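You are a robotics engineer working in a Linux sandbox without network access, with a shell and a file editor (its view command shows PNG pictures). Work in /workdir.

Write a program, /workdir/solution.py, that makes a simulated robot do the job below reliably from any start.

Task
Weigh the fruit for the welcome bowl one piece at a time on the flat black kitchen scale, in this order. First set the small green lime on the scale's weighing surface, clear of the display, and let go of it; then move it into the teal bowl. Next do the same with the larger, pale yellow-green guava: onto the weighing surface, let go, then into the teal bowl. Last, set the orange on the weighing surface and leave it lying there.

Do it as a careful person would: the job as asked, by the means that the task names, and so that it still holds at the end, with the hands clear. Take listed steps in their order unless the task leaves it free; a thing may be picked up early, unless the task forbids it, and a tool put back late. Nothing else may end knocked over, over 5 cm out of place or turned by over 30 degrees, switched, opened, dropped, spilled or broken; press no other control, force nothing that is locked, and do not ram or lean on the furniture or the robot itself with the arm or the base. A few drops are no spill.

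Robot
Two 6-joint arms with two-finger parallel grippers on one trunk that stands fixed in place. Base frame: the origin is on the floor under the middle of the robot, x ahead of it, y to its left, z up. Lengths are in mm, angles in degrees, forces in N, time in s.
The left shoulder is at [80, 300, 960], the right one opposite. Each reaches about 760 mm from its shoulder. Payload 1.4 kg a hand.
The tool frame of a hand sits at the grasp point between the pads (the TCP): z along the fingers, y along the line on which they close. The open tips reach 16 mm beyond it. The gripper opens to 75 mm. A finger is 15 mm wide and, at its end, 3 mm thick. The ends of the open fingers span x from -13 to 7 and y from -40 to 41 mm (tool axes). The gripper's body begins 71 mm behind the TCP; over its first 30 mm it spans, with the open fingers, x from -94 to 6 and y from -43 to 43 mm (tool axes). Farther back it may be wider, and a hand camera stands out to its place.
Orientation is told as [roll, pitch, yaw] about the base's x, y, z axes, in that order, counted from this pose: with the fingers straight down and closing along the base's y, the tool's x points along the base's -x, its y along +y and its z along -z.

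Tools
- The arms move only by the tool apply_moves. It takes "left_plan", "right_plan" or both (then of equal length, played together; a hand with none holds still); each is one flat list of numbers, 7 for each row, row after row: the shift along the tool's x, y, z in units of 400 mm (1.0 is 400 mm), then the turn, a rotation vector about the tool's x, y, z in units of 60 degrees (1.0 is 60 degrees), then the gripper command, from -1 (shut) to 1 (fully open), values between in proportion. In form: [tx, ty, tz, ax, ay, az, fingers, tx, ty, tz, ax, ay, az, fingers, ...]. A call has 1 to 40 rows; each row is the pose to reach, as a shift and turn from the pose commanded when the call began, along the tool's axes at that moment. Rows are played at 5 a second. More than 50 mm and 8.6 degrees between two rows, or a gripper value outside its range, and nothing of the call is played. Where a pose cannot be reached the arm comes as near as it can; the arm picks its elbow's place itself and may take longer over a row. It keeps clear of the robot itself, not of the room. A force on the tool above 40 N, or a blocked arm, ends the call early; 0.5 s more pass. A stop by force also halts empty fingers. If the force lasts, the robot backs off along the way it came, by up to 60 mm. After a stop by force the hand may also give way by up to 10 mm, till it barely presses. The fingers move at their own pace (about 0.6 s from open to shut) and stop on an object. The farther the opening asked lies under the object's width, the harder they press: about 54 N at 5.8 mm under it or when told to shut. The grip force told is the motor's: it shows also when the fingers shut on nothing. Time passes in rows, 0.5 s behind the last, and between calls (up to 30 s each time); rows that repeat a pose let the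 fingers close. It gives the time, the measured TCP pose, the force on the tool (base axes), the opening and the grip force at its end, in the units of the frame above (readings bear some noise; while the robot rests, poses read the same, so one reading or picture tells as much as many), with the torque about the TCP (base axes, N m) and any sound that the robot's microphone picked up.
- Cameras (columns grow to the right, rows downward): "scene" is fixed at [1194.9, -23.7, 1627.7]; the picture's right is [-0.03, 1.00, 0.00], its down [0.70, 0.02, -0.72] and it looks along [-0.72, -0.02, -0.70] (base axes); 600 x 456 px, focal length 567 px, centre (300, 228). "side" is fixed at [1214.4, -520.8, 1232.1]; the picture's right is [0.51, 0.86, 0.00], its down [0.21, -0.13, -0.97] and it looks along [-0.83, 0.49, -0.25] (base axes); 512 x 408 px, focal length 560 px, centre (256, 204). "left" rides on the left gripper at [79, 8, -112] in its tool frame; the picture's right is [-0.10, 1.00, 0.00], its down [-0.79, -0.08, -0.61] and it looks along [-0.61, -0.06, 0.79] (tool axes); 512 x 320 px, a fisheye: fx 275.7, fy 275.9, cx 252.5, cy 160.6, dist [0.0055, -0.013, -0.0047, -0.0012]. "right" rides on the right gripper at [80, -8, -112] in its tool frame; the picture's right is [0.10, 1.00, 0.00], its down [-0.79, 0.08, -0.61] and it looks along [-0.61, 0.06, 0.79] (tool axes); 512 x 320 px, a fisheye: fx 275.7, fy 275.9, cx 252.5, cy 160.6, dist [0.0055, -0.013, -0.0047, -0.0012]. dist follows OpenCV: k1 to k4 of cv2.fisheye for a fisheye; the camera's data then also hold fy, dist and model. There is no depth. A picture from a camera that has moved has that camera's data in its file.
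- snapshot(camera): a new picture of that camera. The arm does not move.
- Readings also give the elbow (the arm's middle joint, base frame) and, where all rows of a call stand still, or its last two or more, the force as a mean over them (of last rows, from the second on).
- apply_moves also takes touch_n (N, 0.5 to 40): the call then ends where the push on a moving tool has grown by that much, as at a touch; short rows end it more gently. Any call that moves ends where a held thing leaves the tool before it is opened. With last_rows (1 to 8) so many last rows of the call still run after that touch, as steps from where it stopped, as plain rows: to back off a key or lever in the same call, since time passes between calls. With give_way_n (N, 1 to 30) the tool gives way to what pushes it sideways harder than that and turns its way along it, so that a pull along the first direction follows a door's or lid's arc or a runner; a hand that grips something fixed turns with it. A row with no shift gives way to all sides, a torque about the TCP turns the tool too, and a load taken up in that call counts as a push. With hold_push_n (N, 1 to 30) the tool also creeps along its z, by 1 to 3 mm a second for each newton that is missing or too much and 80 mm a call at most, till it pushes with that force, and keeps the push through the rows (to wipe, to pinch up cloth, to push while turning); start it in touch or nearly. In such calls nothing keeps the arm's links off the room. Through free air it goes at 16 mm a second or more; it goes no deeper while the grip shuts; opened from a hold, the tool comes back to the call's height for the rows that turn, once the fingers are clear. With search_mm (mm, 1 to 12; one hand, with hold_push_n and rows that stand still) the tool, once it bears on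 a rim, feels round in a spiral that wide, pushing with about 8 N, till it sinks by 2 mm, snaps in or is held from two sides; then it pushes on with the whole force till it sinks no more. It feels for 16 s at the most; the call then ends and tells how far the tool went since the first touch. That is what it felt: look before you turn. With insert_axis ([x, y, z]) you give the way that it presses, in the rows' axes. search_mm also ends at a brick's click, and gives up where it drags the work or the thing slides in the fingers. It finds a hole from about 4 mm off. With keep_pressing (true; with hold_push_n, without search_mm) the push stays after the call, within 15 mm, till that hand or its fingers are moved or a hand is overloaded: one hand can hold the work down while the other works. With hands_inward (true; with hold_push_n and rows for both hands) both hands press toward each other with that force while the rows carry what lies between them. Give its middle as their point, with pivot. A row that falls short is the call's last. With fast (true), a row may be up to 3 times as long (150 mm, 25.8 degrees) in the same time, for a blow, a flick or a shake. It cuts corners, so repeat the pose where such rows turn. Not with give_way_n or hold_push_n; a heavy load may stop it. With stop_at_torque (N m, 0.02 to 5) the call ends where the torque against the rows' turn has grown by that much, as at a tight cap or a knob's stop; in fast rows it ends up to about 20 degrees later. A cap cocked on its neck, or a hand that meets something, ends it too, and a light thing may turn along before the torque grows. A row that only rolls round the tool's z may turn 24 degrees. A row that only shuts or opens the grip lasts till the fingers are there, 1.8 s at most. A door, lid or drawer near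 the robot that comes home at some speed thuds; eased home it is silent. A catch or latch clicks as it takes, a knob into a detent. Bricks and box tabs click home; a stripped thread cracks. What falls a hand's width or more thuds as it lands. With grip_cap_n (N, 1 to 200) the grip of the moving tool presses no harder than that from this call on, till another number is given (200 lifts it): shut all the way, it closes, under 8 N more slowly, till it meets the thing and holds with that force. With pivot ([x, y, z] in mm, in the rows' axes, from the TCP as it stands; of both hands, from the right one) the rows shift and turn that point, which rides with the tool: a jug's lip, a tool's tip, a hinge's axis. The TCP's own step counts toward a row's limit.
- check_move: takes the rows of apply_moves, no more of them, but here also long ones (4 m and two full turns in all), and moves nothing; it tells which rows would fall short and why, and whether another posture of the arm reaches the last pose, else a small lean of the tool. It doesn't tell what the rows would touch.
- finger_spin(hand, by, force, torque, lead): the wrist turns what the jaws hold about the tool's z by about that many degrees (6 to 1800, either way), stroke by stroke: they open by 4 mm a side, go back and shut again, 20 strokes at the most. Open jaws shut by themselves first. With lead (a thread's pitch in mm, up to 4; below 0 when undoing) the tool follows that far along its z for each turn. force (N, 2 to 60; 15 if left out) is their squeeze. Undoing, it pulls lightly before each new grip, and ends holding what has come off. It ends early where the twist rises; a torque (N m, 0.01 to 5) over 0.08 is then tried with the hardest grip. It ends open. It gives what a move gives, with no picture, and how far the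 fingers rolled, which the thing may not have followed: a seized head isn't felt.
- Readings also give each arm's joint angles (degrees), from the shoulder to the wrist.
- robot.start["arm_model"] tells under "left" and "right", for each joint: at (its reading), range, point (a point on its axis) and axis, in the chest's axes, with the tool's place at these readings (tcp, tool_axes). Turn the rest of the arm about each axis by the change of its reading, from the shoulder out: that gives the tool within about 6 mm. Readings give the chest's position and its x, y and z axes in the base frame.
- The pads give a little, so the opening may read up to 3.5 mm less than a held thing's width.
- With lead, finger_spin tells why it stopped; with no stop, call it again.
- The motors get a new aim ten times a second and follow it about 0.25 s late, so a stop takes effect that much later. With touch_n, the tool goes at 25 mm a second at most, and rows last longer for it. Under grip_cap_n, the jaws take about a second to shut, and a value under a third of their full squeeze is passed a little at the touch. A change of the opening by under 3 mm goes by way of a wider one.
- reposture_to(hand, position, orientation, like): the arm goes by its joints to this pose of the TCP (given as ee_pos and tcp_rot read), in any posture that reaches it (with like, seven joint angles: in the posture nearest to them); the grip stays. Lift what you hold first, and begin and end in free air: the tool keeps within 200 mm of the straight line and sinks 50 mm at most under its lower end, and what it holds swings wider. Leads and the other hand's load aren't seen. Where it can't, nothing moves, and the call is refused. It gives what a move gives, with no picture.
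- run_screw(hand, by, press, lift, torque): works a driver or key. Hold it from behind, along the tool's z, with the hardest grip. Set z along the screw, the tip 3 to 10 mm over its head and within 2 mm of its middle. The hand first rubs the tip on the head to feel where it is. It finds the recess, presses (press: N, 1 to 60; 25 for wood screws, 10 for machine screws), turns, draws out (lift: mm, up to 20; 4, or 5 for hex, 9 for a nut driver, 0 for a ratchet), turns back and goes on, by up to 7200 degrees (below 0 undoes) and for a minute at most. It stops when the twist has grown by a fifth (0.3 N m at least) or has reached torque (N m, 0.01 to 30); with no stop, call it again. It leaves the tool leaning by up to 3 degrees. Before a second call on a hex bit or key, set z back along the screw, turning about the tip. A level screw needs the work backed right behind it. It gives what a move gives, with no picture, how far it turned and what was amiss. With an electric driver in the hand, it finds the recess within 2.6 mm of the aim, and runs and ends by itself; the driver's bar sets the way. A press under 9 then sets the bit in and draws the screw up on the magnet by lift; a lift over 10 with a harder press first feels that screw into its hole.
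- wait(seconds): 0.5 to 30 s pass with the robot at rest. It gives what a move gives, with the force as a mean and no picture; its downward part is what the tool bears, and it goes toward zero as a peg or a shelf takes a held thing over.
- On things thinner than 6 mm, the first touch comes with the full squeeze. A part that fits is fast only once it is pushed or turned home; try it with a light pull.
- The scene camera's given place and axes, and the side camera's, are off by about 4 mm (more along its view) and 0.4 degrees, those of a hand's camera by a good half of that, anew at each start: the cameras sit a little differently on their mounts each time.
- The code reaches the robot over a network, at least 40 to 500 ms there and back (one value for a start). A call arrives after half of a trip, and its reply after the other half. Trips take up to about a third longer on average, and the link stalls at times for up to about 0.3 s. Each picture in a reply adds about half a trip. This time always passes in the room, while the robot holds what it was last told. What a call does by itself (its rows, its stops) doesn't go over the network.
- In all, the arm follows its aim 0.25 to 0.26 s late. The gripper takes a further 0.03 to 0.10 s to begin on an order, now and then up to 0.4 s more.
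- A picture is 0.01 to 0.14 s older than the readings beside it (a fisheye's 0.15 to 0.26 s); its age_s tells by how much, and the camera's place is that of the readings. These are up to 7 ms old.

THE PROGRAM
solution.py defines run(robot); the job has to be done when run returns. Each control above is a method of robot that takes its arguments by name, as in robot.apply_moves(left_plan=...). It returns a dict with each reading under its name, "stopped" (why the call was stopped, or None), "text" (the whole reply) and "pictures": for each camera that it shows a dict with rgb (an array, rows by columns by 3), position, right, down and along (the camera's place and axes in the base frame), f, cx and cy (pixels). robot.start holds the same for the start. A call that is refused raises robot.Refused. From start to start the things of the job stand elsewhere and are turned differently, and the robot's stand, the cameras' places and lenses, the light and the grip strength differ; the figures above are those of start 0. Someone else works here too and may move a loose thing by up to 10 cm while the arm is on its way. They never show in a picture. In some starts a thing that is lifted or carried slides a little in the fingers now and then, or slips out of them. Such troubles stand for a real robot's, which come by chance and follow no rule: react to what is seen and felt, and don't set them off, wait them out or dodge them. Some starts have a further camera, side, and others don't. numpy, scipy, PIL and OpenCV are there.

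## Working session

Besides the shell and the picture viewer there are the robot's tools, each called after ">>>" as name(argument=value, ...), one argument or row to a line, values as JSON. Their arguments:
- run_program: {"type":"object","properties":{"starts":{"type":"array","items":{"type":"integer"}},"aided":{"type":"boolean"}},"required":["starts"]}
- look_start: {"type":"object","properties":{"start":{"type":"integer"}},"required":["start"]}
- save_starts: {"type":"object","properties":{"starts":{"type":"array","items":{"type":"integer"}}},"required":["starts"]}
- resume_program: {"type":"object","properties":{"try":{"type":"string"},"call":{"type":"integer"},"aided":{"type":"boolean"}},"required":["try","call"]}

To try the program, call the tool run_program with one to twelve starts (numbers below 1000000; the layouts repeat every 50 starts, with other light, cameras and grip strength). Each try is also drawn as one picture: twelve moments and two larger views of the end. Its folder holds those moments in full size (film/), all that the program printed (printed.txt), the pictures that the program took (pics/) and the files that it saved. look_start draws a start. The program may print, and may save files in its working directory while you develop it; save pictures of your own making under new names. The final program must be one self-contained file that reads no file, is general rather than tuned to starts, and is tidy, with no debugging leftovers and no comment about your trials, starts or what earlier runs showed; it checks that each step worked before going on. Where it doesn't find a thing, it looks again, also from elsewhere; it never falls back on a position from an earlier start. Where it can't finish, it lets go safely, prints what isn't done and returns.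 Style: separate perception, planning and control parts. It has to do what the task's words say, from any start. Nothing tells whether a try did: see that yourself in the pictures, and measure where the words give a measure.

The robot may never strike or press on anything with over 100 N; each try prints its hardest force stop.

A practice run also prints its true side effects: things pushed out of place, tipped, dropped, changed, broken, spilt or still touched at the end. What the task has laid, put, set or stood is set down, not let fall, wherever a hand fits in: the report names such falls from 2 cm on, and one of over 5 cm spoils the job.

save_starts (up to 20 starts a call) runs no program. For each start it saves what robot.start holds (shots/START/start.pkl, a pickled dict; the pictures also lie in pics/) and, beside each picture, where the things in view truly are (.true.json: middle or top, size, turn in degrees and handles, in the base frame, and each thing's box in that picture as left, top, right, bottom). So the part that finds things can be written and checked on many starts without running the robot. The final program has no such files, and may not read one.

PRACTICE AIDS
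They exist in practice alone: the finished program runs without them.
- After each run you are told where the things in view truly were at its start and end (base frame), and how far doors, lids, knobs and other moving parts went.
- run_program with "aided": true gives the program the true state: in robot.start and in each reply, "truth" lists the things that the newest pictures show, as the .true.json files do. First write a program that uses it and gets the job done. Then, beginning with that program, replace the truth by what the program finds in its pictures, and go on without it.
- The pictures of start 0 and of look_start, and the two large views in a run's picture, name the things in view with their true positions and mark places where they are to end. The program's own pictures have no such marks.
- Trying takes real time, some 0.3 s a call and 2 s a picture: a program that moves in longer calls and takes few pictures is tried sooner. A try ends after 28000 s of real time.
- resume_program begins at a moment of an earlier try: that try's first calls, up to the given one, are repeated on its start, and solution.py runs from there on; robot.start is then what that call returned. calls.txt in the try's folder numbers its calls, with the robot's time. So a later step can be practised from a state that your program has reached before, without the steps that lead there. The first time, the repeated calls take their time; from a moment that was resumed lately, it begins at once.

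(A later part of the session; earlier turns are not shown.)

```bash
cd /workdir && cat lg.sh; ls runs | tail -15; ./lg.sh 028_start268807 100 260 | cut -c1-200 | head -120
```

```text
#!/bin/bash
# lg.sh run t0 t1
awk -v a=$2 -v b=$3 '$1>=a && $1<=b' runs/$1*/log.txt | sed 's/  */ /g' | cut -c1-175
025_start99
026_start333025
027_start333025
028_start154244
028_start20402
028_start268807
028_start31653
028_start333025
028_start390027
028_start444435
028_start572319
028_start699933
028_start731114
028_start87743
028_start999986
 101.3 #50 open 51.4
 103.8 #51 moved 64 miss [ 0.5 -1. -4.1] lag [-0. 0.5 0.6 -0.5 -0.1 -0.2] w51.4 
 105.6 find lime
 105.6 #53 look scene scale*[3,-2] bowl*[1,-2] bottle[1,0] lime*[1,1,-2] guava*[1,0,1] orange*[3,-1,1]
 105.6 rests on bowl [772. 2. 897.8]
 105.6 ==== TRANSFER guava scale
 105.6 find guava scale bowl
 105.6 #54 look scene scale*[3,-2] bowl*[1,-2] bottle[1,0] lime*[1,1,-2] guava*[1,0,1] orange*[3,-1,1]
 105.6 == pick guava scale
 105.6 == roll guava
 105.6 stance right at [ 829.3 -211.6 904.7] tilt88 yaw4 roll90 bend16 off[ -3. -33.1 1.2] way[0. 0. 1.] c58
 112.6 #55 moved 412 miss [ 0.2 -0.5 -0.8] lag [-0. 0.2 0. -0.5 0.2 0.3] w51.4 
 118.8 #56 moved 534 miss [-0.7 1.5 -5. ] lag [-0.3 -0.5 -0.3 0.7 -0.4 -0.5] w0.1 
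 118.8 #57 look right scale[2,-2] bowl[0,-2] bottle[1,0] lime[0,1,-2] guava*[1,0,1] orange[2,-1,1]
 118.8 STANCE right at [ 828.5 -211.9 904.7] tilt88 yaw4 roll90 bend17 off[ -3. -33.1 0.9] way[0. 0. 1.] c55
 122.3 #58 moved 29 miss [0.5 0.3 1.8] lag [-0. -0.8 -0.7 0.6 0.1 -0. ] w0.1 
 122.3 #58 reached, miss [0.3 1.8 0.4] F [0.8, 0.6, 1.4] w 0.1
 122.3 #59 look right scale[2,-2] bowl[0,-2] bottle[0,0] lime[0,0,-2] guava*[0,0,1] orange[2,-1,1]
 122.3 #59 reached, miss [-2.2 2. 0.4] F [0.8, 0.6, 1.4] w 0.1
 124.8 #60 moved 20 miss [ 0.3 -0.5 -9.9] lag [ 0.1 -1.7 0.5 -0.5 -0.1 0.4] w0.1 PRESS
 126.4 #61 moved 20 miss [ 0.1 0.3 -10. ] lag [ 0.1 0.5 -0.5 -1.4 0.1 0.4] w0.1 PRESS
 128.3 #62 moved 33 miss [ 0.2 1. 11.8] lag [-0. 1.6 -0.1 -0.1 -0. 0.1] w0.1 
 130.1 #64 look right scale[2,-2] bowl[0,-2] bottle[0,0] lime[0,1,-2] guava*[-1,-2,0] orange[2,-1,1]
 132.8 #66 look right scale[2,-2] bowl[0,-2] bottle[0,0] lime[0,1,-2] guava*[-1,-2,0] orange[2,-1,1]
 132.8 rests on counter [ 827.4 -214.5 903.7]
 132.8 == roll guava
 132.8 stance right at [ 827.4 -214.5 903.7] tilt88 yaw4 roll90 bend16 off[ -3. -33.1 -1.3] way[0. 0. 1.] c52
 136.3 #67 moved 23 miss [ 0.9 -1.7 0.9] lag [ 0.1 -1.3 1.3 -0.9 -0.2 -0.1] w0.1 
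 136.3 #68 look right scale[2,-2] bowl[0,-2] bottle[0,0] lime[0,1,-2] guava*[0,-2,0] orange[2,-1,1]
 136.3 STANCE right at [ 827.8 -214.3 903.7] tilt88 yaw4 roll90 bend15 off[ -3. -33.1 -1. ] way[0. 0. 1.] c53
 138.9 #69 moved 21 miss [-1.1 0.6 0.8] lag [ 0.1 -0.2 -0.5 0.9 -0.1 0.1] w0.1 
 138.9 #69 reached, miss [ 0.6 0.8 -1.1] F [-8.2, -1.2, 1.5] w 0.1
 138.9 #70 look right scale[2,-2] bowl[0,-2] bottle[0,0] lime[0,0,-2] guava*[0,-3,0] orange[2,-1,1]
 138.9 #70 reached, miss [-0.6 1.2 -0.8] F [-8.2, -1.2, 1.5] w 0.1
 141.5 #71 moved 21 miss [ -0.2 -0.3 -10.9] lag [ 0.1 -1.2 -0.3 -0.3 0.3 0. ] w0.1 PRESS
 143.3 #72 moved 25 miss [ 0.5 -1.9 -11. ] lag [ 0. 0.6 -0.4 -0.1 0. 0.3] w0.1 PRESS
 145.2 #73 moved 32 miss [1.5 0.1 7.4] lag [ 0.1 1.2 0.6 -0.5 -0.1 0.1] w0.1 
 146.9 #75 look right scale[2,-2] bowl[0,-3] bottle[0,0] lime[0,0,-2] guava*[-1,-2,0] orange[2,-1,1]
 149.5 #77 look right scale[2,-2] bowl[0,-3] bottle[0,0] lime[0,0,-2] guava*[-1,-3,0] orange[2,-1,1]
 149.5 rests on counter [ 827.2 -214.5 903.7]
 149.5 == roll guava
 149.5 stance right at [ 827.2 -214.5 903.7] tilt88 yaw4 roll90 bend16 off[ -3. -33.1 -1.5] way[0. 0. 1.] c51
 152.7 #78 moved 25 miss [ 1.7 0.6 -8. ] lag [ 0.1 -2.4 3. -1.4 0.3 0.1] w0.1 
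 152.7 #79 look right scale[2,-2] bowl[0,-3] bottle[0,0] lime[0,0,-2] guava*[-1,-3,0] orange[2,-1,1]
 152.7 STANCE right at [ 827.5 -215. 903.7] tilt88 yaw4 roll90 bend16 off[ -3. -33.1 -1.3] way[0. 0. 1.] c52
 155.3 #80 moved 30 miss [-0.9 -0.9 -2.8] lag [ 0.1 -0.8 0.4 0.1 0.2 -0.2] w0.1 
 155.3 #80 reached, miss [-0.9 -2.8 -0.8] F [-7.9, -1.4, 2.1] w 0.1
 155.3 #81 look right scale[2,-2] bowl[0,-2] bottle[0,0] lime[0,0,-2] guava*[0,-3,0] orange[2,-1,1]
 155.3 #81 reached, miss [-1.1 -2.2 -0.5] F [-7.9, -1.4, 2.1] w 0.1
 158.1 #82 moved 24 miss [-0.9 -0.1 -9.9] lag [ 0.1 -0.8 -1.3 -0.2 -0.2 0. ] w0.1 PRESS
 159.8 #83 moved 26 miss [ -0.1 -0.4 -11.4] lag [-0.1 0.8 -0.5 -0.6 -0.1 0.2] w0.1 PRESS
 161.5 #84 moved 32 miss [ 0.4 -0. 4.6] lag [ 0. 1.4 0.2 -0.4 -0.1 0.2] w0.1 
 163.3 #86 look right scale[2,-2] bowl[0,-2] bottle[0,0] lime[0,1,-2] guava*[0,-1,0] orange[2,-1,1]
 166.0 #88 look right scale[2,-2] bowl[0,-2] bottle[0,0] lime[0,1,-2] guava*[-1,-1,0] orange[2,-1,1]
 166.0 rests on counter [ 812.2 -217.3 903.7]
 166.0 == roll guava
 166.0 stance right at [ 812.2 -217.3 903.7] tilt86 yaw1 roll90 bend21 off[ -3. -33.1 -10. ] way[0. 0. 1.] c11
 169.5 #89 moved 19 miss [-0.9 -2.5 -4.2] lag [ 0.5 -0.7 -0.4 0.1 0.6 0.2] w0.1 
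 169.5 #90 look right scale[2,-2] bowl[0,-2] bottle[0,0] lime[0,1,-2] guava*[-1,-2,0] orange[2,-1,1]
 169.5 STANCE right at [ 811.8 -218.1 903.7] tilt86 yaw1 roll90 bend21 off[ -3. -33.1 -10. ] way[0. 0. 1.] c10
 172.3 #91 moved 25 miss [0.6 1.8 3.6] lag [ 0.3 -1. 0.4 0.3 0.5 0.4] w0.1 
 172.3 #91 reached, miss [1.8 3.6 0.5] F [-10.9, 0.3, 2.3] w 0.1
 172.3 #92 look right scale[2,-2] bowl[0,-2] bottle[0,0] lime[0,1,-2] guava*[-1,-2,0] orange[2,-1,1]
 172.3 #92 reached, miss [2. 3.7 0.7] F [-10.9, 0.3, 2.3] w 0.1
 174.9 #93 moved 19 miss [ 0. 0.2 -13.3] lag [-0. -1.9 0.7 -0.9 -0.1 0.2] w0.1 PRESS
 176.8 #94 moved 42 miss [ -2. -0.1 -10.3] lag [-0. 1.2 -1. -0. -0. -0.1] w0.1 PRESS
 178.8 #95 moved 33 miss [-0.3 -0. -6.3] lag [ 0. 1.2 -0.2 -0.7 0.1 -0.1] w0.1 
 180.5 #97 look right scale[2,-2] bowl[0,-2] bottle[0,0] lime[0,1,-2] guava*[-2,-1,2] orange[2,-1,1]
 183.3 #99 look right scale[2,-2] bowl[0,-2] bottle[0,0] lime[0,1,-2] guava*[-2,-1,2] orange[2,-1,1]
 183.3 rests on counter [ 789.8 -220.7 903.7]
 183.3 == roll guava
 183.3 stance right at [ 789.8 -220.7 903.7] tilt80 yaw4 roll-89 bend33 off[ -3. 33.1 -10. ] way[0. 0. 1.] c0
 194.9 #100 moved 23 miss [0.1 3.6 3.6] lag [-0.3 -0.9 0.2 0.8 -0.1 0.1] w0.1 
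 194.9 #101 look right scale[2,-2] bowl[0,-2] bottle[0,0] lime[0,1,-2] guava*[-3,0,2] orange[2,-1,1]
 194.9 STANCE right at [ 789.3 -220.4 903.7] tilt80 yaw4 roll-89 bend34 off[ -3. 33.1 -10. ] way[0. 0. 1.] c0
 197.5 #102 moved 15 miss [-0.6 -0.5 -2.4] lag [-0.3 -0.8 -0.7 1.1 -0.2 -0.2] w0.1 
 197.5 #102 reached, miss [ 0.4 2.4 -0.2] F [-1.7, -0.5, 2.0] w 0.1
 197.5 #103 look right scale[2,-2] bowl[0,-2] bottle[0,0] lime[0,1,-2] guava*[-3,0,2] orange[2,-1,1]
 197.5 #103 reached, miss [ 0. 1.9 -0.6] F [-1.7, -0.5, 2.0] w 0.1
 200.1 #104 moved 24 miss [ -0.2 -0.3 -11.3] lag [-0.3 -1.7 -0. -0.2 -0.2 -0.2] w0.1 PRESS
 202.0 #105 moved 41 miss [ -2.3 -0. -10.3] lag [-0.3 1.3 -0.9 -0.7 -0.2 -0.1] w0.1 PRESS
 204.0 #106 moved 33 miss [ 0.4 -1.1 -0.1] lag [-0.2 1.3 0.7 -1.2 -0.1 -0. ] w0.1 
 205.7 #108 look right scale[2,-2] bowl[0,-2] bottle[0,0] lime[0,1,-2] guava*[-3,-1,1] orange[2,0,1]
 208.4 #110 look right scale[2,-2] bowl[0,-2] bottle[0,0] lime[0,1,-2] guava*[-3,-1,1] orange[2,0,1]
 208.4 rests on counter [ 769.6 -225.1 903.8]
 208.4 == roll guava
 208.4 stance right at [ 769.6 -225.1 903.8] tilt80 yaw-4 roll89 bend47 off[ -3. -33.1 -10. ] way[0. 0. 1.] c0
 219.4 #111 moved 21 miss [-0.8 1.3 -3.6] lag [ 0.2 -0.7 0.3 0.7 0.1 -0.5] w0.1 
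 219.4 #112 look right scale[2,-2] bowl[0,-2] bottle[0,0] lime[0,1,-2] guava*[-3,-1,1] orange[2,0,1]
 219.4 STANCE right at [ 769.8 -225.4 903.8] tilt80 yaw-4 roll89 bend46 off[ -3. -33.1 -10. ] way[0. 0. 1.] c0
 222.1 #113 moved 25 miss [ 0.5 0.2 -0.7] lag [-0. -1. -0.3 0.5 -0.3 -0.2] w0.1 
 222.1 #113 reached, miss [ 0.2 -0.6 0.7] F [0.6, 0.0, 2.0] w 0.1
 222.1 #114 look right scale[2,-2] bowl[0,-2] bottle[0,0] lime[0,1,-2] guava*[-3,-1,1] orange[2,0,1]
 222.1 #114 reached, miss [ 0.9 -0.8 1.2] F [0.6, 0.0, 2.0] w 0.1
 224.5 #115 moved 23 miss [ -0.4 -0.6 -10.7] lag [-0. -1.6 0.2 -0.6 -0.4 0.2] w0.1 PRESS
 226.4 #116 moved 42 miss [-0.8 0.1 -7.5] lag [ 0.2 0.9 -0.5 0.5 0.1 0.1] w0.1 PRESS
 228.4 #117 moved 35 miss [ 1. 0.5 -2. ] lag [ 0.2 0.9 0.6 -0.5 0.2 0. ] w0.1 
 230.1 #119 look right scale[2,-2] bowl[0,-2] bottle[0,0] lime[0,1,-2] guava*[-5,-2,1] orange[2,-1,1]
 232.7 #121 look right scale[2,-2] bowl[0,-2] bottle[0,0] lime[0,1,-2] guava*[-4,-3,1] orange[2,-1,1]
 232.7 rests on counter [ 769.2 -226.7 903.7]
 232.7 == roll guava
 232.7 stance right at [ 769.2 -226.7 903.7] tilt80 yaw4 roll-89 bend47 off[ -3. 33.1 -10. ] way[0. 0. 1.] c0
 243.1 #122 moved 41 miss [-0.3 1.1 -1.1] lag [-0.2 -0.9 0.6 0.4 -0.1 0.4] w0.1 
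 243.1 #123 look right scale[2,-2] bowl[0,-2] bottle[0,0] lime[0,1,-2] guava*[-4,-2,1] orange[2,-1,1]
 243.1 STANCE right at [ 769. -226.1 903.7] tilt80 yaw4 roll-89 bend47 off[ -3. 33.1 -10. ] way[0. 0. 1.] c0
 245.5 #124 moved 19 miss [0.2 0.1 2.9] lag [-0.2 -0.7 -0.2 0.5 0.3 0.2] w0.1 
 245.5 #124 reached, miss [-0.1 -2.9 -0.3] F [-9.6, -1.6, 2.7] w 0.1
 245.5 #125 look right scale[2,-2] bowl[0,-2] bottle[0,0] lime[0,1,-2] guava*[-4,-2,1] orange[2,-1,1]
 245.5 #125 reached, miss [-0.8 -3.7 -0.7] F [-9.6, -1.6, 2.7] w 0.1
 247.7 #126 moved 18 miss [-1.2 -0.7 -9.1] lag [-0.2 -1.2 -0.7 0.6 0.4 -0.1] w0.1 PRESS
 249.8 #127 moved 43 miss [-1.7 -0.1 -8.7] lag [-0.3 0.8 -0.6 0.1 0.1 -0.2] w0.1 PRESS
 251.9 #128 moved 34 miss [ 1.2 -0.1 3.7] lag [-0.3 1. 0.9 -0.6 0.2 -0.2] w0.1 
 253.6 #130 look right scale[2,-2] bowl[0,-2] bottle[0,0] lime[-1,0,-2] guava*[-8,-3,1] orange[1,-1,1]
 256.1 #132 look right scale[2,-2] bowl[0,-3] bottle[0,0] lime[-1,0,-2] guava*[-7,-3,1] orange[1,-1,1]
 256.1 rests on counter [ 765.7 -226.7 903.7]
 256.1 stance right at [ 765.7 -226.7 903.7] tilt59 yaw-6 roll-29 bend22 off[-1.3 0. 6.6] way[-0.8 -0.2 0.5] c43
```

```bash
cd /workdir && wc -l parts/*; cat parts/p5_control.py
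```

```text
   69 parts/p0_head.py
  184 parts/p1_geom.py
  289 parts/p2_view.py
  339 parts/p3_belief.py
  342 parts/p4_plan.py
  452 parts/p5_control.py
 1675 total
# ======================================================================================
# Control: one arm
# ======================================================================================

class Hand:
    """Plays joint paths on one soft arm and works its gripper."""

    FRICTION = np.array([0.15, 0.8, 0.6, 0.5, 0.25, 0.2]) * DEG    # by how much a moving joint trails its aim
    HOME = np.array([0, 5, 96, 79, 0, 0]) * DEG
    LARGEST_LAG = 5 * DEG    # in free air; a joint that trails more isn't aimed where it is thought to be
    TOUCH = 2.5              # N with which the fingers feel for a fruit

    def __init__(self, robot, belief, side):
        self.robot, self.belief, self.side = robot, belief, side
        self.arm = belief.arms[side]
        self.aim = belief.joints[side].copy()
        self.aim_is_exact = False
        self.friction, self.sag = self.FRICTION.copy(), np.zeros(6)
        self.sag_doubt = 1.0 * DEG
        self.fingers = 1.0
        self.squeeze = min(fruit.squeeze for fruit in FRUITS.values())
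        self.grip_force = 0.0
        self.hold = None

    @property
    def width(self):
        return self.belief.openings[self.side]

    @property
    def is_home(self):
        return np.abs(self.belief.joints[self.side] - self.HOME).max() < 3 * DEG

    def play(self, aims):
        """Send motor joint vectors as rows."""
        for first in range(0, len(aims), 40):
            (origin, frame), (tcp, axes) = self.arm.pose(self.aim), self.arm.pose(aims[first:first + 40])
            turns = Rotation.from_matrix(frame.T @ axes).as_rotvec(degrees=True)
            rows = np.c_[(tcp - origin) @ frame / 400, turns / 60, np.full(len(tcp), self.fingers)]
            reply = self.robot.apply_moves(**{self.side + "_plan": rows.ravel().tolist()}, grip_cap_n=self.squeeze)
            self.belief.note_reading(reply)
            self.grip_force = reply[self.side + "_gripper_force"]
            self.aim_is_exact &= "out of reach" not in reply["text"]
            if reply["stopped"]:
                self.aim, self.aim_is_exact = self.belief.joints[self.side].copy(), False
                raise Setback(reply["stopped"])
            self.aim = aims[first:first + 40][-1]

    def follow(self, path, step=16.0, pressing=False):
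        """Move along true joint vectors, by step mm a row at most, leading each joint by what it will trail."""
        tcp, axes = self.arm.pose(path)
        lengths = np.maximum(np.linalg.norm(np.diff(tcp, axis=0), axis=1), 260 * angle_between(axes[1:], axes[:-1]))
        run = np.r_[0, np.cumsum(lengths + 1e-6)]
        count = int(1.5 * run[-1] / step) + 2
        stops = ease(np.arange(1, count + 1) / count) * run[-1]
        goals = self.belief.motor_joints(self.side, np.stack([np.interp(stops, run, q) for q in path.T], -1))
        at, aims = self.belief.joints[self.side], [self.aim]
        first_lag, settled, against = at - self.aim, np.zeros(6), np.zeros(6)
        for goal in goals:
            share = 1 - np.exp(-np.abs(goal - at) / (0.6 * self.friction))
            settled, against = settled + share * (1 - settled), against + share * (np.sign(at - goal) - against)
            at, lag = goal, (1 - settled) * first_lag + settled * self.sag + against * self.friction
            aim = np.clip(goal - lag, self.arm.low + DEG, self.arm.high - DEG)
            aim[2] = max(aim[2], self.arm.straight + 6 * DEG)
            aims.append(aim)
        self.play(self.within_row_limits(np.array(aims + aims[-1:])))
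        self.sag_doubt = np.hypot(self.sag_doubt, min(run[-1] / 200, 1.0) * 0.6 * DEG)
        trail = self.belief.joints[self.side] - self.aim
        self.aim_is_exact &= pressing or np.abs(trail).max() < self.LARGEST_LAG
        if self.aim_is_exact and not pressing:
            self.learn_lag(trail - lag, settled, against)

    def learn_lag(self, error, settled, against):
        """Share out what the joints trailed otherwise than foreseen between their sag and their friction."""
        error = np.clip(error, -2 * DEG, 2 * DEG)
        by_sag, by_friction = self.sag_doubt ** 2 * settled, (0.25 * self.FRICTION) ** 2 * against
        spread = by_sag * settled + by_friction * against + (0.2 * self.FRICTION) ** 2
        self.sag = np.clip(self.sag + by_sag / spread * error, -3 * DEG, 3 * DEG)
        self.friction = np.clip(self.friction + by_friction / spread * error, 0.3 * self.FRICTION, 2.5 * self.FRICTION)
        self.sag_doubt = 0.12 * DEG

    def within_row_limits(self, aims):
        """The aims after the first, with more between those that lie too far apart."""
        tcp, axes = self.arm.pose(aims)
        shifts, turns = np.linalg.norm(np.diff(tcp, axis=0), axis=1), angle_between(axes[1:], axes[:-1])
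        sizes = np.maximum(shifts / 45, turns / (8 * DEG))
        return np.vstack([np.linspace(a, b, int(size) + 2)[1:] for a, b, size in zip(aims, aims[1:], sizes)])

    def set_opening(self, width):
        """The fingers go to this opening with the next move."""
        self.fingers = float(np.clip(2 * width / FULL_OPENING - 1, -1, 1))

    def move_fingers(self, width):
        self.set_opening(width)
        self.play(np.tile(self.aim, (3, 1)))
        self.sag_doubt = DEG

    def let_go(self, width):
        self.move_fingers(width)
        self.hold = None

    def shut_on(self, name):
        """Feel for a fruit with the lightest squeeze, which closes slowly, then grip it. Tells whether it is held."""
        self.squeeze = self.TOUCH
        for _ in range(3):
            self.move_fingers(0.0)
            if self.grip_force > self.TOUCH / 2:
                break
        self.squeeze = FRUITS[name].squeeze
        self.move_fingers(0.0)
        return self.holds(name)

    def holds(self, name):
        return -11 < self.width - 2 * FRUITS[name].radius < 8 and self.width < FULL_OPENING - 1.2

    def fix_aim(self):
        """Where the commanded pose is in doubt, command the present one anew. The hand has to be in free air."""
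        if self.aim_is_exact:
            return
        q = np.clip(self.belief.joints[self.side], self.arm.low + DEG, self.arm.high - DEG)
        tcp, axes = self.arm.pose(q)
        angles = Rotation.from_matrix(axes @ FINGERS_DOWN.T).as_euler("xyz", degrees=True)
        with suppress(self.robot.Refused):
            reply = self.robot.reposture_to(hand=self.side, position=tcp.tolist(), orientation=angles.tolist(),
                                            like=self.arm.to_reading(q).tolist())
            self.belief.note_reading(reply)
            self.aim, self.aim_is_exact = q, not reply["stopped"]
            self.sag, self.sag_doubt = np.zeros(6), DEG


# ======================================================================================
# Control: the job
# ======================================================================================

class Job:
    """The steps of the task, each done with checks and begun anew after a setback."""

    STEPS = (("lime", "scale"), ("lime", "bowl"), ("guava", "scale"), ("guava", "bowl"), ("orange", "scale"))
    ATTEMPTS = 8
    DISTRUST = 12.0          # the cost by which each attempt speaks for the other arm at the next one
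    VIEWPOINTS = ((25, 380, 15), (35, 480, 33), (0, 380, 15), (50, 400, 20), (-20, 420, 22), (12, 540, 42),
                  (25, 270, 5))
    LAST_LOOK = 44.0         # how far before a fruit the hand is lined up by eye
    LIFT = 32.0              # before a fruit is carried off
    SET_DOWN_PRESS = 6.0     # mm by which the hand aims below the touch
    ROLL_PRESS = 8.0

    def __init__(self, robot):
        self.robot = robot
        self.belief = Belief(robot.start)
        self.planner = Planner(self.belief)
        self.hands = {side: Hand(robot, self.belief, side) for side in SIDES}
        self.fixed_cameras = [name for name in ("scene", "side") if name in robot.start["pictures"]]
        self.done, self.set_aside = set(), set()

    # ---- seeing

    def take_in(self, camera, picture):
        view = self.belief.prepare_view(camera, picture)
        names = list(THINGS)
        for hand in self.hands.values():
            if hand.hold:
                names.remove(hand.hold.name)
                view.hide([self.held_place(hand)], [FRUITS[hand.hold.name].radius], slack=5)
        return set(self.belief.learn(view, names))

    def held_place(self, hand):
        tcp, axes = self.belief.tool_pose(hand.side)
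        return tcp + axes @ hand.hold.offset

    def look(self, *cameras):
        """Take in new pictures. Gives the names of the things that they showed."""
        return set().union(*(self.take_in(camera, self.robot.snapshot(camera=camera)["pictures"][camera])
                             for camera in cameras))

    def survey(self, hand, viewpoint):
        self.travel(hand, self.planner.viewpoint(hand.side, *viewpoint))
        return self.look(hand.side)

    def find(self, *names):
        """Look for things with the fixed cameras, then with the hands from place after place."""
        missing = set(names) - self.look("scene")
        if missing:
            missing -= self.look(*self.fixed_cameras[1:])
        for viewpoint in self.VIEWPOINTS:
            for hand in sorted(self.hands.values(), key=lambda hand: hand.is_home):
                if missing:
                    missing -= self.survey(hand, viewpoint)
            if missing and viewpoint == self.VIEWPOINTS[1]:
                self.belief.known -= missing
                missing -= self.look(*self.fixed_cameras)
        if missing:
            raise Unfinished("found no " + " and no ".join(sorted(missing)))

    def lies_on(self, name):
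        place = self.belief.place(name)
        carrier = self.belief.carrier(place)
        on_pan = (np.abs(self.belief.on_scale(place) - PAN_CENTRE) < PAN_HALF - 0.6 * FRUITS[name].radius).all()
        return "scale's edge" if carrier == "scale" and not on_pan else carrier

    def resting_place(self, hand, name):
        """Watch a fruit till it lies still or in the bowl. Gives what it lies on."""
        before = None
        for _ in range(12):
            self.belief.note_reading(self.robot.wait(seconds=1.0))
            self.belief.loosen(name, 8.0)
            if self.lies_on(name) == "bowl" or name not in self.look(hand.side):
                self.find(name)
            place = self.belief.place(name)
            if self.lies_on(name) == "bowl" or before is not None and np.linalg.norm(place - before) < 2.5:
                break
            before = place
        return self.lies_on(name)

    # ---- moving

    def travel(self, hand, goal):
        for other in self.hands.values():
            if other is not hand:
                self.park(other)
        hand.fix_aim()
        hand.follow(self.planner.route(hand.side, goal, hand.hold), 26.0 if hand.hold else 38.0)

    def park(self, hand):
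        if not hand.is_home:
            hand.fix_aim()
            hand.follow(self.planner.route(hand.side, self.belief.true_joints(hand.side, hand.HOME), hand.hold), 38.0)

    def miss(self, hand, pose):
        """How far the hand is from a pose, along the tool's axes."""
        return (pose[0] - self.belief.tool_pose(hand.side)[0]) @ pose[1]

    def go(self, hand, pose, pressing=False):
        hand.follow(self.planner.line(hand.side, pose), pressing=pressing)

    def reach(self, hand, pose, tolerance, tries):
        """Go straight to a pose and correct what the soft arm leaves over."""
        for _ in range(tries):
            if (np.abs(self.miss(hand, pose)) < tolerance).all():
                return
            self.go(hand, pose)

    def approach(self, hand, stance, back, name, cameras, replan):
        """Stand off from a stance and plan it anew by what is seen from there, till both agree."""
        for _ in range(4):
            self.travel(hand, self.planner.reachable(hand.side, stance.pose(back)))
            if name not in self.look(*cameras):
                self.find(name)
            stance = replan(stance)
            if stance is None:
                raise Setback(f"the hand can't get to the {name} as planned")
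            tcp, axes = self.belief.tool_pose(hand.side)
            if np.linalg.norm(stance.pose(back)[0] - tcp) < 25 and angle_between(axes, stance.axes) < 12 * DEG:
                return stance
        raise Setback(f"the {name} doesn't stay in place")

    # ---- taking a fruit

    def follow_fruit(self, hand, name, stance):
        """Set the stance on the fruit as the hand's camera shows it."""
        if name not in self.look(hand.side):
            raise Setback(f"the {name} isn't before the hand")
        if np.linalg.norm(self.belief.place(name) - stance.centre) > 15:
            raise Setback(f"the {name} has moved")
        stance.centre = self.belief.place(name)

    def roll_closer(self, name, stance):
        """Lay the back of a finger on a fruit and draw it toward the robot as far as it stays on top."""
        hand, back = self.hands[stance.side], self.planner.ROLL_STAND_OFF
        hand.set_opening(0.0)
        stance = self.approach(hand, stance, back, name, [hand.side], lambda like: self.planner.roll(name, like))
        self.reach(hand, stance.pose(14), [2.5, 5, 3], tries=3)
        self.follow_fruit(hand, name, stance)
        self.reach(hand, stance.pose(14), [2.5, 5, 3], tries=2)
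        self.go(hand, stance.pose(-self.ROLL_PRESS), pressing=True)
        short = self.miss(hand, stance.pose(0))[2] * unit(stance.axes[:, 2] * [1, 1, 0])
        stroke = self.planner.stroke(stance.axes, stance.offset + short @ stance.axes)
        self.belief.expect(name, stance.centre + stroke / 2, 8.0)
        stance.centre = stance.centre - short + stroke
        self.go(hand, stance.pose(-self.ROLL_PRESS), pressing=True)
        self.go(hand, stance.pose(back))
        self.resting_place(hand, name)

    def plan_pick(self, name, target):
        """A stance to take a fruit. A far one is first rolled closer, and fruit in the way is set aside."""
        for _ in range(2 * self.ATTEMPTS):
            stance = self.planner.move(name, target)
            if stance and stance.cost < self.planner.STRAINED:
                return stance
            rolling = self.planner.roll(name)
            blocker = self.planner.blocker(name, rolling or stance)
            if blocker and blocker not in self.set_aside:
                self.transfer(blocker, "counter")
                self.set_aside.add(blocker)
            elif rolling:
                self.roll_closer(name, rolling)
            elif stance:
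                return stance
            else:
                break
        raise Unfinished(f"no arm can take the {name} to the {target}")

    def pick(self, name, target):
        stance = self.plan_pick(name, target)
        self.planner.distrust[stance.side] += self.DISTRUST
        hand, wish = self.hands[stance.side], Hold(name, stance.offset, stance.axes[2])
        stance = self.approach(hand, stance, self.planner.PICK_STAND_OFF, name, [hand.side],
                               lambda like: self.planner.pick(hand.side, wish, like))
        hand.set_opening(stance.opening)
        slack = np.clip((stance.opening - 2 * FRUITS[name].radius) / 4, 0.8, 2.5)
        for _ in range(4):
            self.reach(hand, stance.pose(self.LAST_LOOK), [4, slack, 8], tries=3)
            self.follow_fruit(hand, name, stance)
            if (np.abs(self.miss(hand, stance.pose(self.LAST_LOOK))) < [6, 1.4 * slack, 12]).all():
                break
        self.reach(hand, stance.pose(0), [3.5, 6, 4.5], tries=2)
        if (np.abs(self.miss(hand, stance.pose(0))) > [8, 9, 10]).any():
            raise Setback(f"the fingers didn't get round the {name}")
        if not hand.shut_on(name):
            raise Setback(f"the fingers missed the {name}")
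        tcp, axes = self.belief.tool_pose(hand.side)
        hand.hold = Hold(name, (stance.centre - tcp) @ axes * [1, 0, 1], axes[2])
        for _ in range(2):
            if self.held_place(hand)[2] < stance.centre[2] + self.LIFT / 2:
                hand.follow(self.planner.lift(hand.side, self.LIFT))
        return hand

    # ---- setting it down

    def check_hold(self, hand):
        if not hand.holds(hand.hold.name):
            raise Setback(f"the {hand.hold.name} has slipped out")

    def put(self, hand, target):
        """Set the held fruit down at the target. Where this hand can't get there, it is set down for another go."""
        name, back = hand.hold.name, self.planner.PUT_STAND_OFF
        self.check_hold(hand)
        stance = self.planner.put(hand.side, hand.hold, target)
        if stance is None and target != "counter":
            return self.put(hand, "scale" if target == "bowl" else "counter")
        if stance is None:
            raise Unfinished(f"there is no room to set the {name} down")
        stance = self.approach(hand, stance, back, "scale" if target == "counter" else target, ["scene", hand.side],
                               lambda like: self.planner.put(hand.side, hand.hold, target, like))
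        self.reach(hand, stance.pose(16), 4, tries=2)
        self.check_hold(hand)
        if self.planner.touches_down(name, stance):
            height, stance.centre = stance.centre[2], stance.centre - self.SET_DOWN_PRESS * UP
            self.go(hand, stance.pose(0), pressing=True)
            if self.held_place(hand)[2] > height + 2:
                self.go(hand, stance.pose(0), pressing=True)
        else:
            self.reach(hand, stance.pose(0), 3.5, tries=2)
        if target == "bowl":
            self.belief.expect(name, self.belief.place("bowl"), 25.0)
        else:
            self.belief.expect(name, self.held_place(hand), 4.0)
        hand.let_go(stance.opening + 4)
        self.go(hand, stance.pose(back + 15))

    # ---- the steps

    def recover(self):
        """Free the hands after a setback. A fruit that one has lost is sought anew."""
        for hand in self.hands.values():
            if hand.hold and not hand.holds(hand.hold.name):
                self.belief.known.discard(hand.hold.name)
                hand.hold = None
            if not hand.hold and 5 < hand.width < FULL_OPENING - 2 and not hand.is_home:
                hand.let_go(hand.width + 16)
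            if self.belief.tool_pose(hand.side)[0][2] < COUNTER_Z + 100:
                hand.follow(self.planner.lift(hand.side, 55))
            hand.aim_is_exact = False

    def transfer(self, name, target):
        """Bring a fruit to the target and see it lie there, free of the hand."""
        trouble, self.planner.distrust = None, dict.fromkeys(SIDES, 0.0)
        for _ in range(self.ATTEMPTS):
            try:
                if trouble:
                    self.recover()
                    trouble = None
                hand = next((hand for hand in self.hands.values() if hand.hold), None)
                if hand is None:
                    self.find(name, "scale", "bowl")
                    if self.lies_on(name) == target == "bowl":
                        return
                    hand = self.pick(name, target)
                self.put(hand, target)
                if self.resting_place(hand, name) == target:
                    return
            except (Setback, self.robot.Refused) as setback:
                trouble = setback
        raise Unfinished(f"the {name} didn't get to the {target}" + (f" ({trouble})" if trouble else ""))

    def get_ready(self):
        """Raise both hands and see the counter with every camera, which also tells their errors."""
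        for camera in self.fixed_cameras:
            self.take_in(camera, self.robot.start["pictures"][camera])
        for hand in self.hands.values():
            self.park(hand)
        for hand in (self.hands["right"], self.hands["left"]):
            for viewpoint in self.VIEWPOINTS[:2]:
                self.survey(hand, viewpoint)

    def misplaced(self):
        """With the hands out of the way, the last steps whose fruit no longer lies where it was put."""
        for hand in self.hands.values():
            self.park(hand)
        self.belief.note_reading(self.robot.wait(seconds=2.0))
        if not {"orange", "scale", "bowl"} <= self.look(*self.fixed_cameras):
            self.find("orange", "scale", "bowl")
        return [(name, target) for name, target in dict(self.STEPS).items() if self.lies_on(name) != target]

    def carry_out(self):
        self.get_ready()
        steps = self.STEPS
        for _ in range(3):
            for step in steps:
                self.transfer(*step)
                self.done.add(step)
            steps = self.misplaced()
            self.done -= set(steps)
            if not steps:
                return
        raise Unfinished("the fruit doesn't stay where it is put")

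    def withdraw(self):
        """Set down what a hand still holds and take both hands away."""
        for _ in range(3):
            try:
                self.recover()
                for hand in self.hands.values():
                    if hand.hold:
                        self.put(hand, "counter")
                    self.park(hand)
                return
            except (Unfinished, Setback, self.robot.Refused) as trouble:
                print(f"While withdrawing: {trouble}.")


def run(robot):
    job = Job(robot)
    try:
        job.carry_out()
        for hand in job.hands.values():
            job.park(hand)
        print("Done: the lime and the guava are weighed and in the bowl, and the orange lies on the scale.")
    except (Unfinished, Setback, robot.Refused) as trouble:
        print(f"Stopped: {trouble}.")
        job.withdraw()
        undone = [f"{name} to the {target}" for name, target in job.STEPS if (name, target) not in job.done]
        print("Not done:", ", ".join(undone) or "the last check")
```

```bash
cd /workdir && ls runs | sed 's/.*start//' | sort -n | uniq | tr '\n' ' '; echo; ls shots | sort -n | tr '\n' ' '; echo; python3 -c "
import random
random.seed(20261222)
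print([random.randrange(1000,1000000) for _ in range(8)])"; tail -5 solution.py; cp solution.py keep_final.py; cp -r parts parts_029
```

```text
0 1 2 3 4 5 6 7 8 9 10 11 12 13 14 15 16 17 18 19 20 22 27 35 36 37 38 39 40 41 42 43 44 71 99 130 150 173 203 301 456 524 608 1007 1025 1111 2005 2076 2214 3013 3317 4420 5028 5524 6626 7022 8027 10029 20402 31653 40080 60009 71339 87743 123431 128802 154244 240116 268807 333025 390027 417738 444435 500032 505510 572319 612231 699933 731114 777704 777783 845612 900034 950021 999986 
0 1 2 3 4 5 6 7 8 9 10 11 12 13 14 15 16 17 18 19 20 21 22 23 24 25 26 27 28 29 30 31 32 33 34 
[518890, 963439, 199914, 96441, 543638, 226440, 501608, 546229]
    except (Unfinished, Setback, robot.Refused) as trouble:
        print(f"Stopped: {trouble}.")
        job.withdraw()
        undone = [f"{name} to the {target}" for name, target in job.STEPS if (name, target) not in job.done]
        print("Not done:", ", ".join(undone) or "the last check")
```

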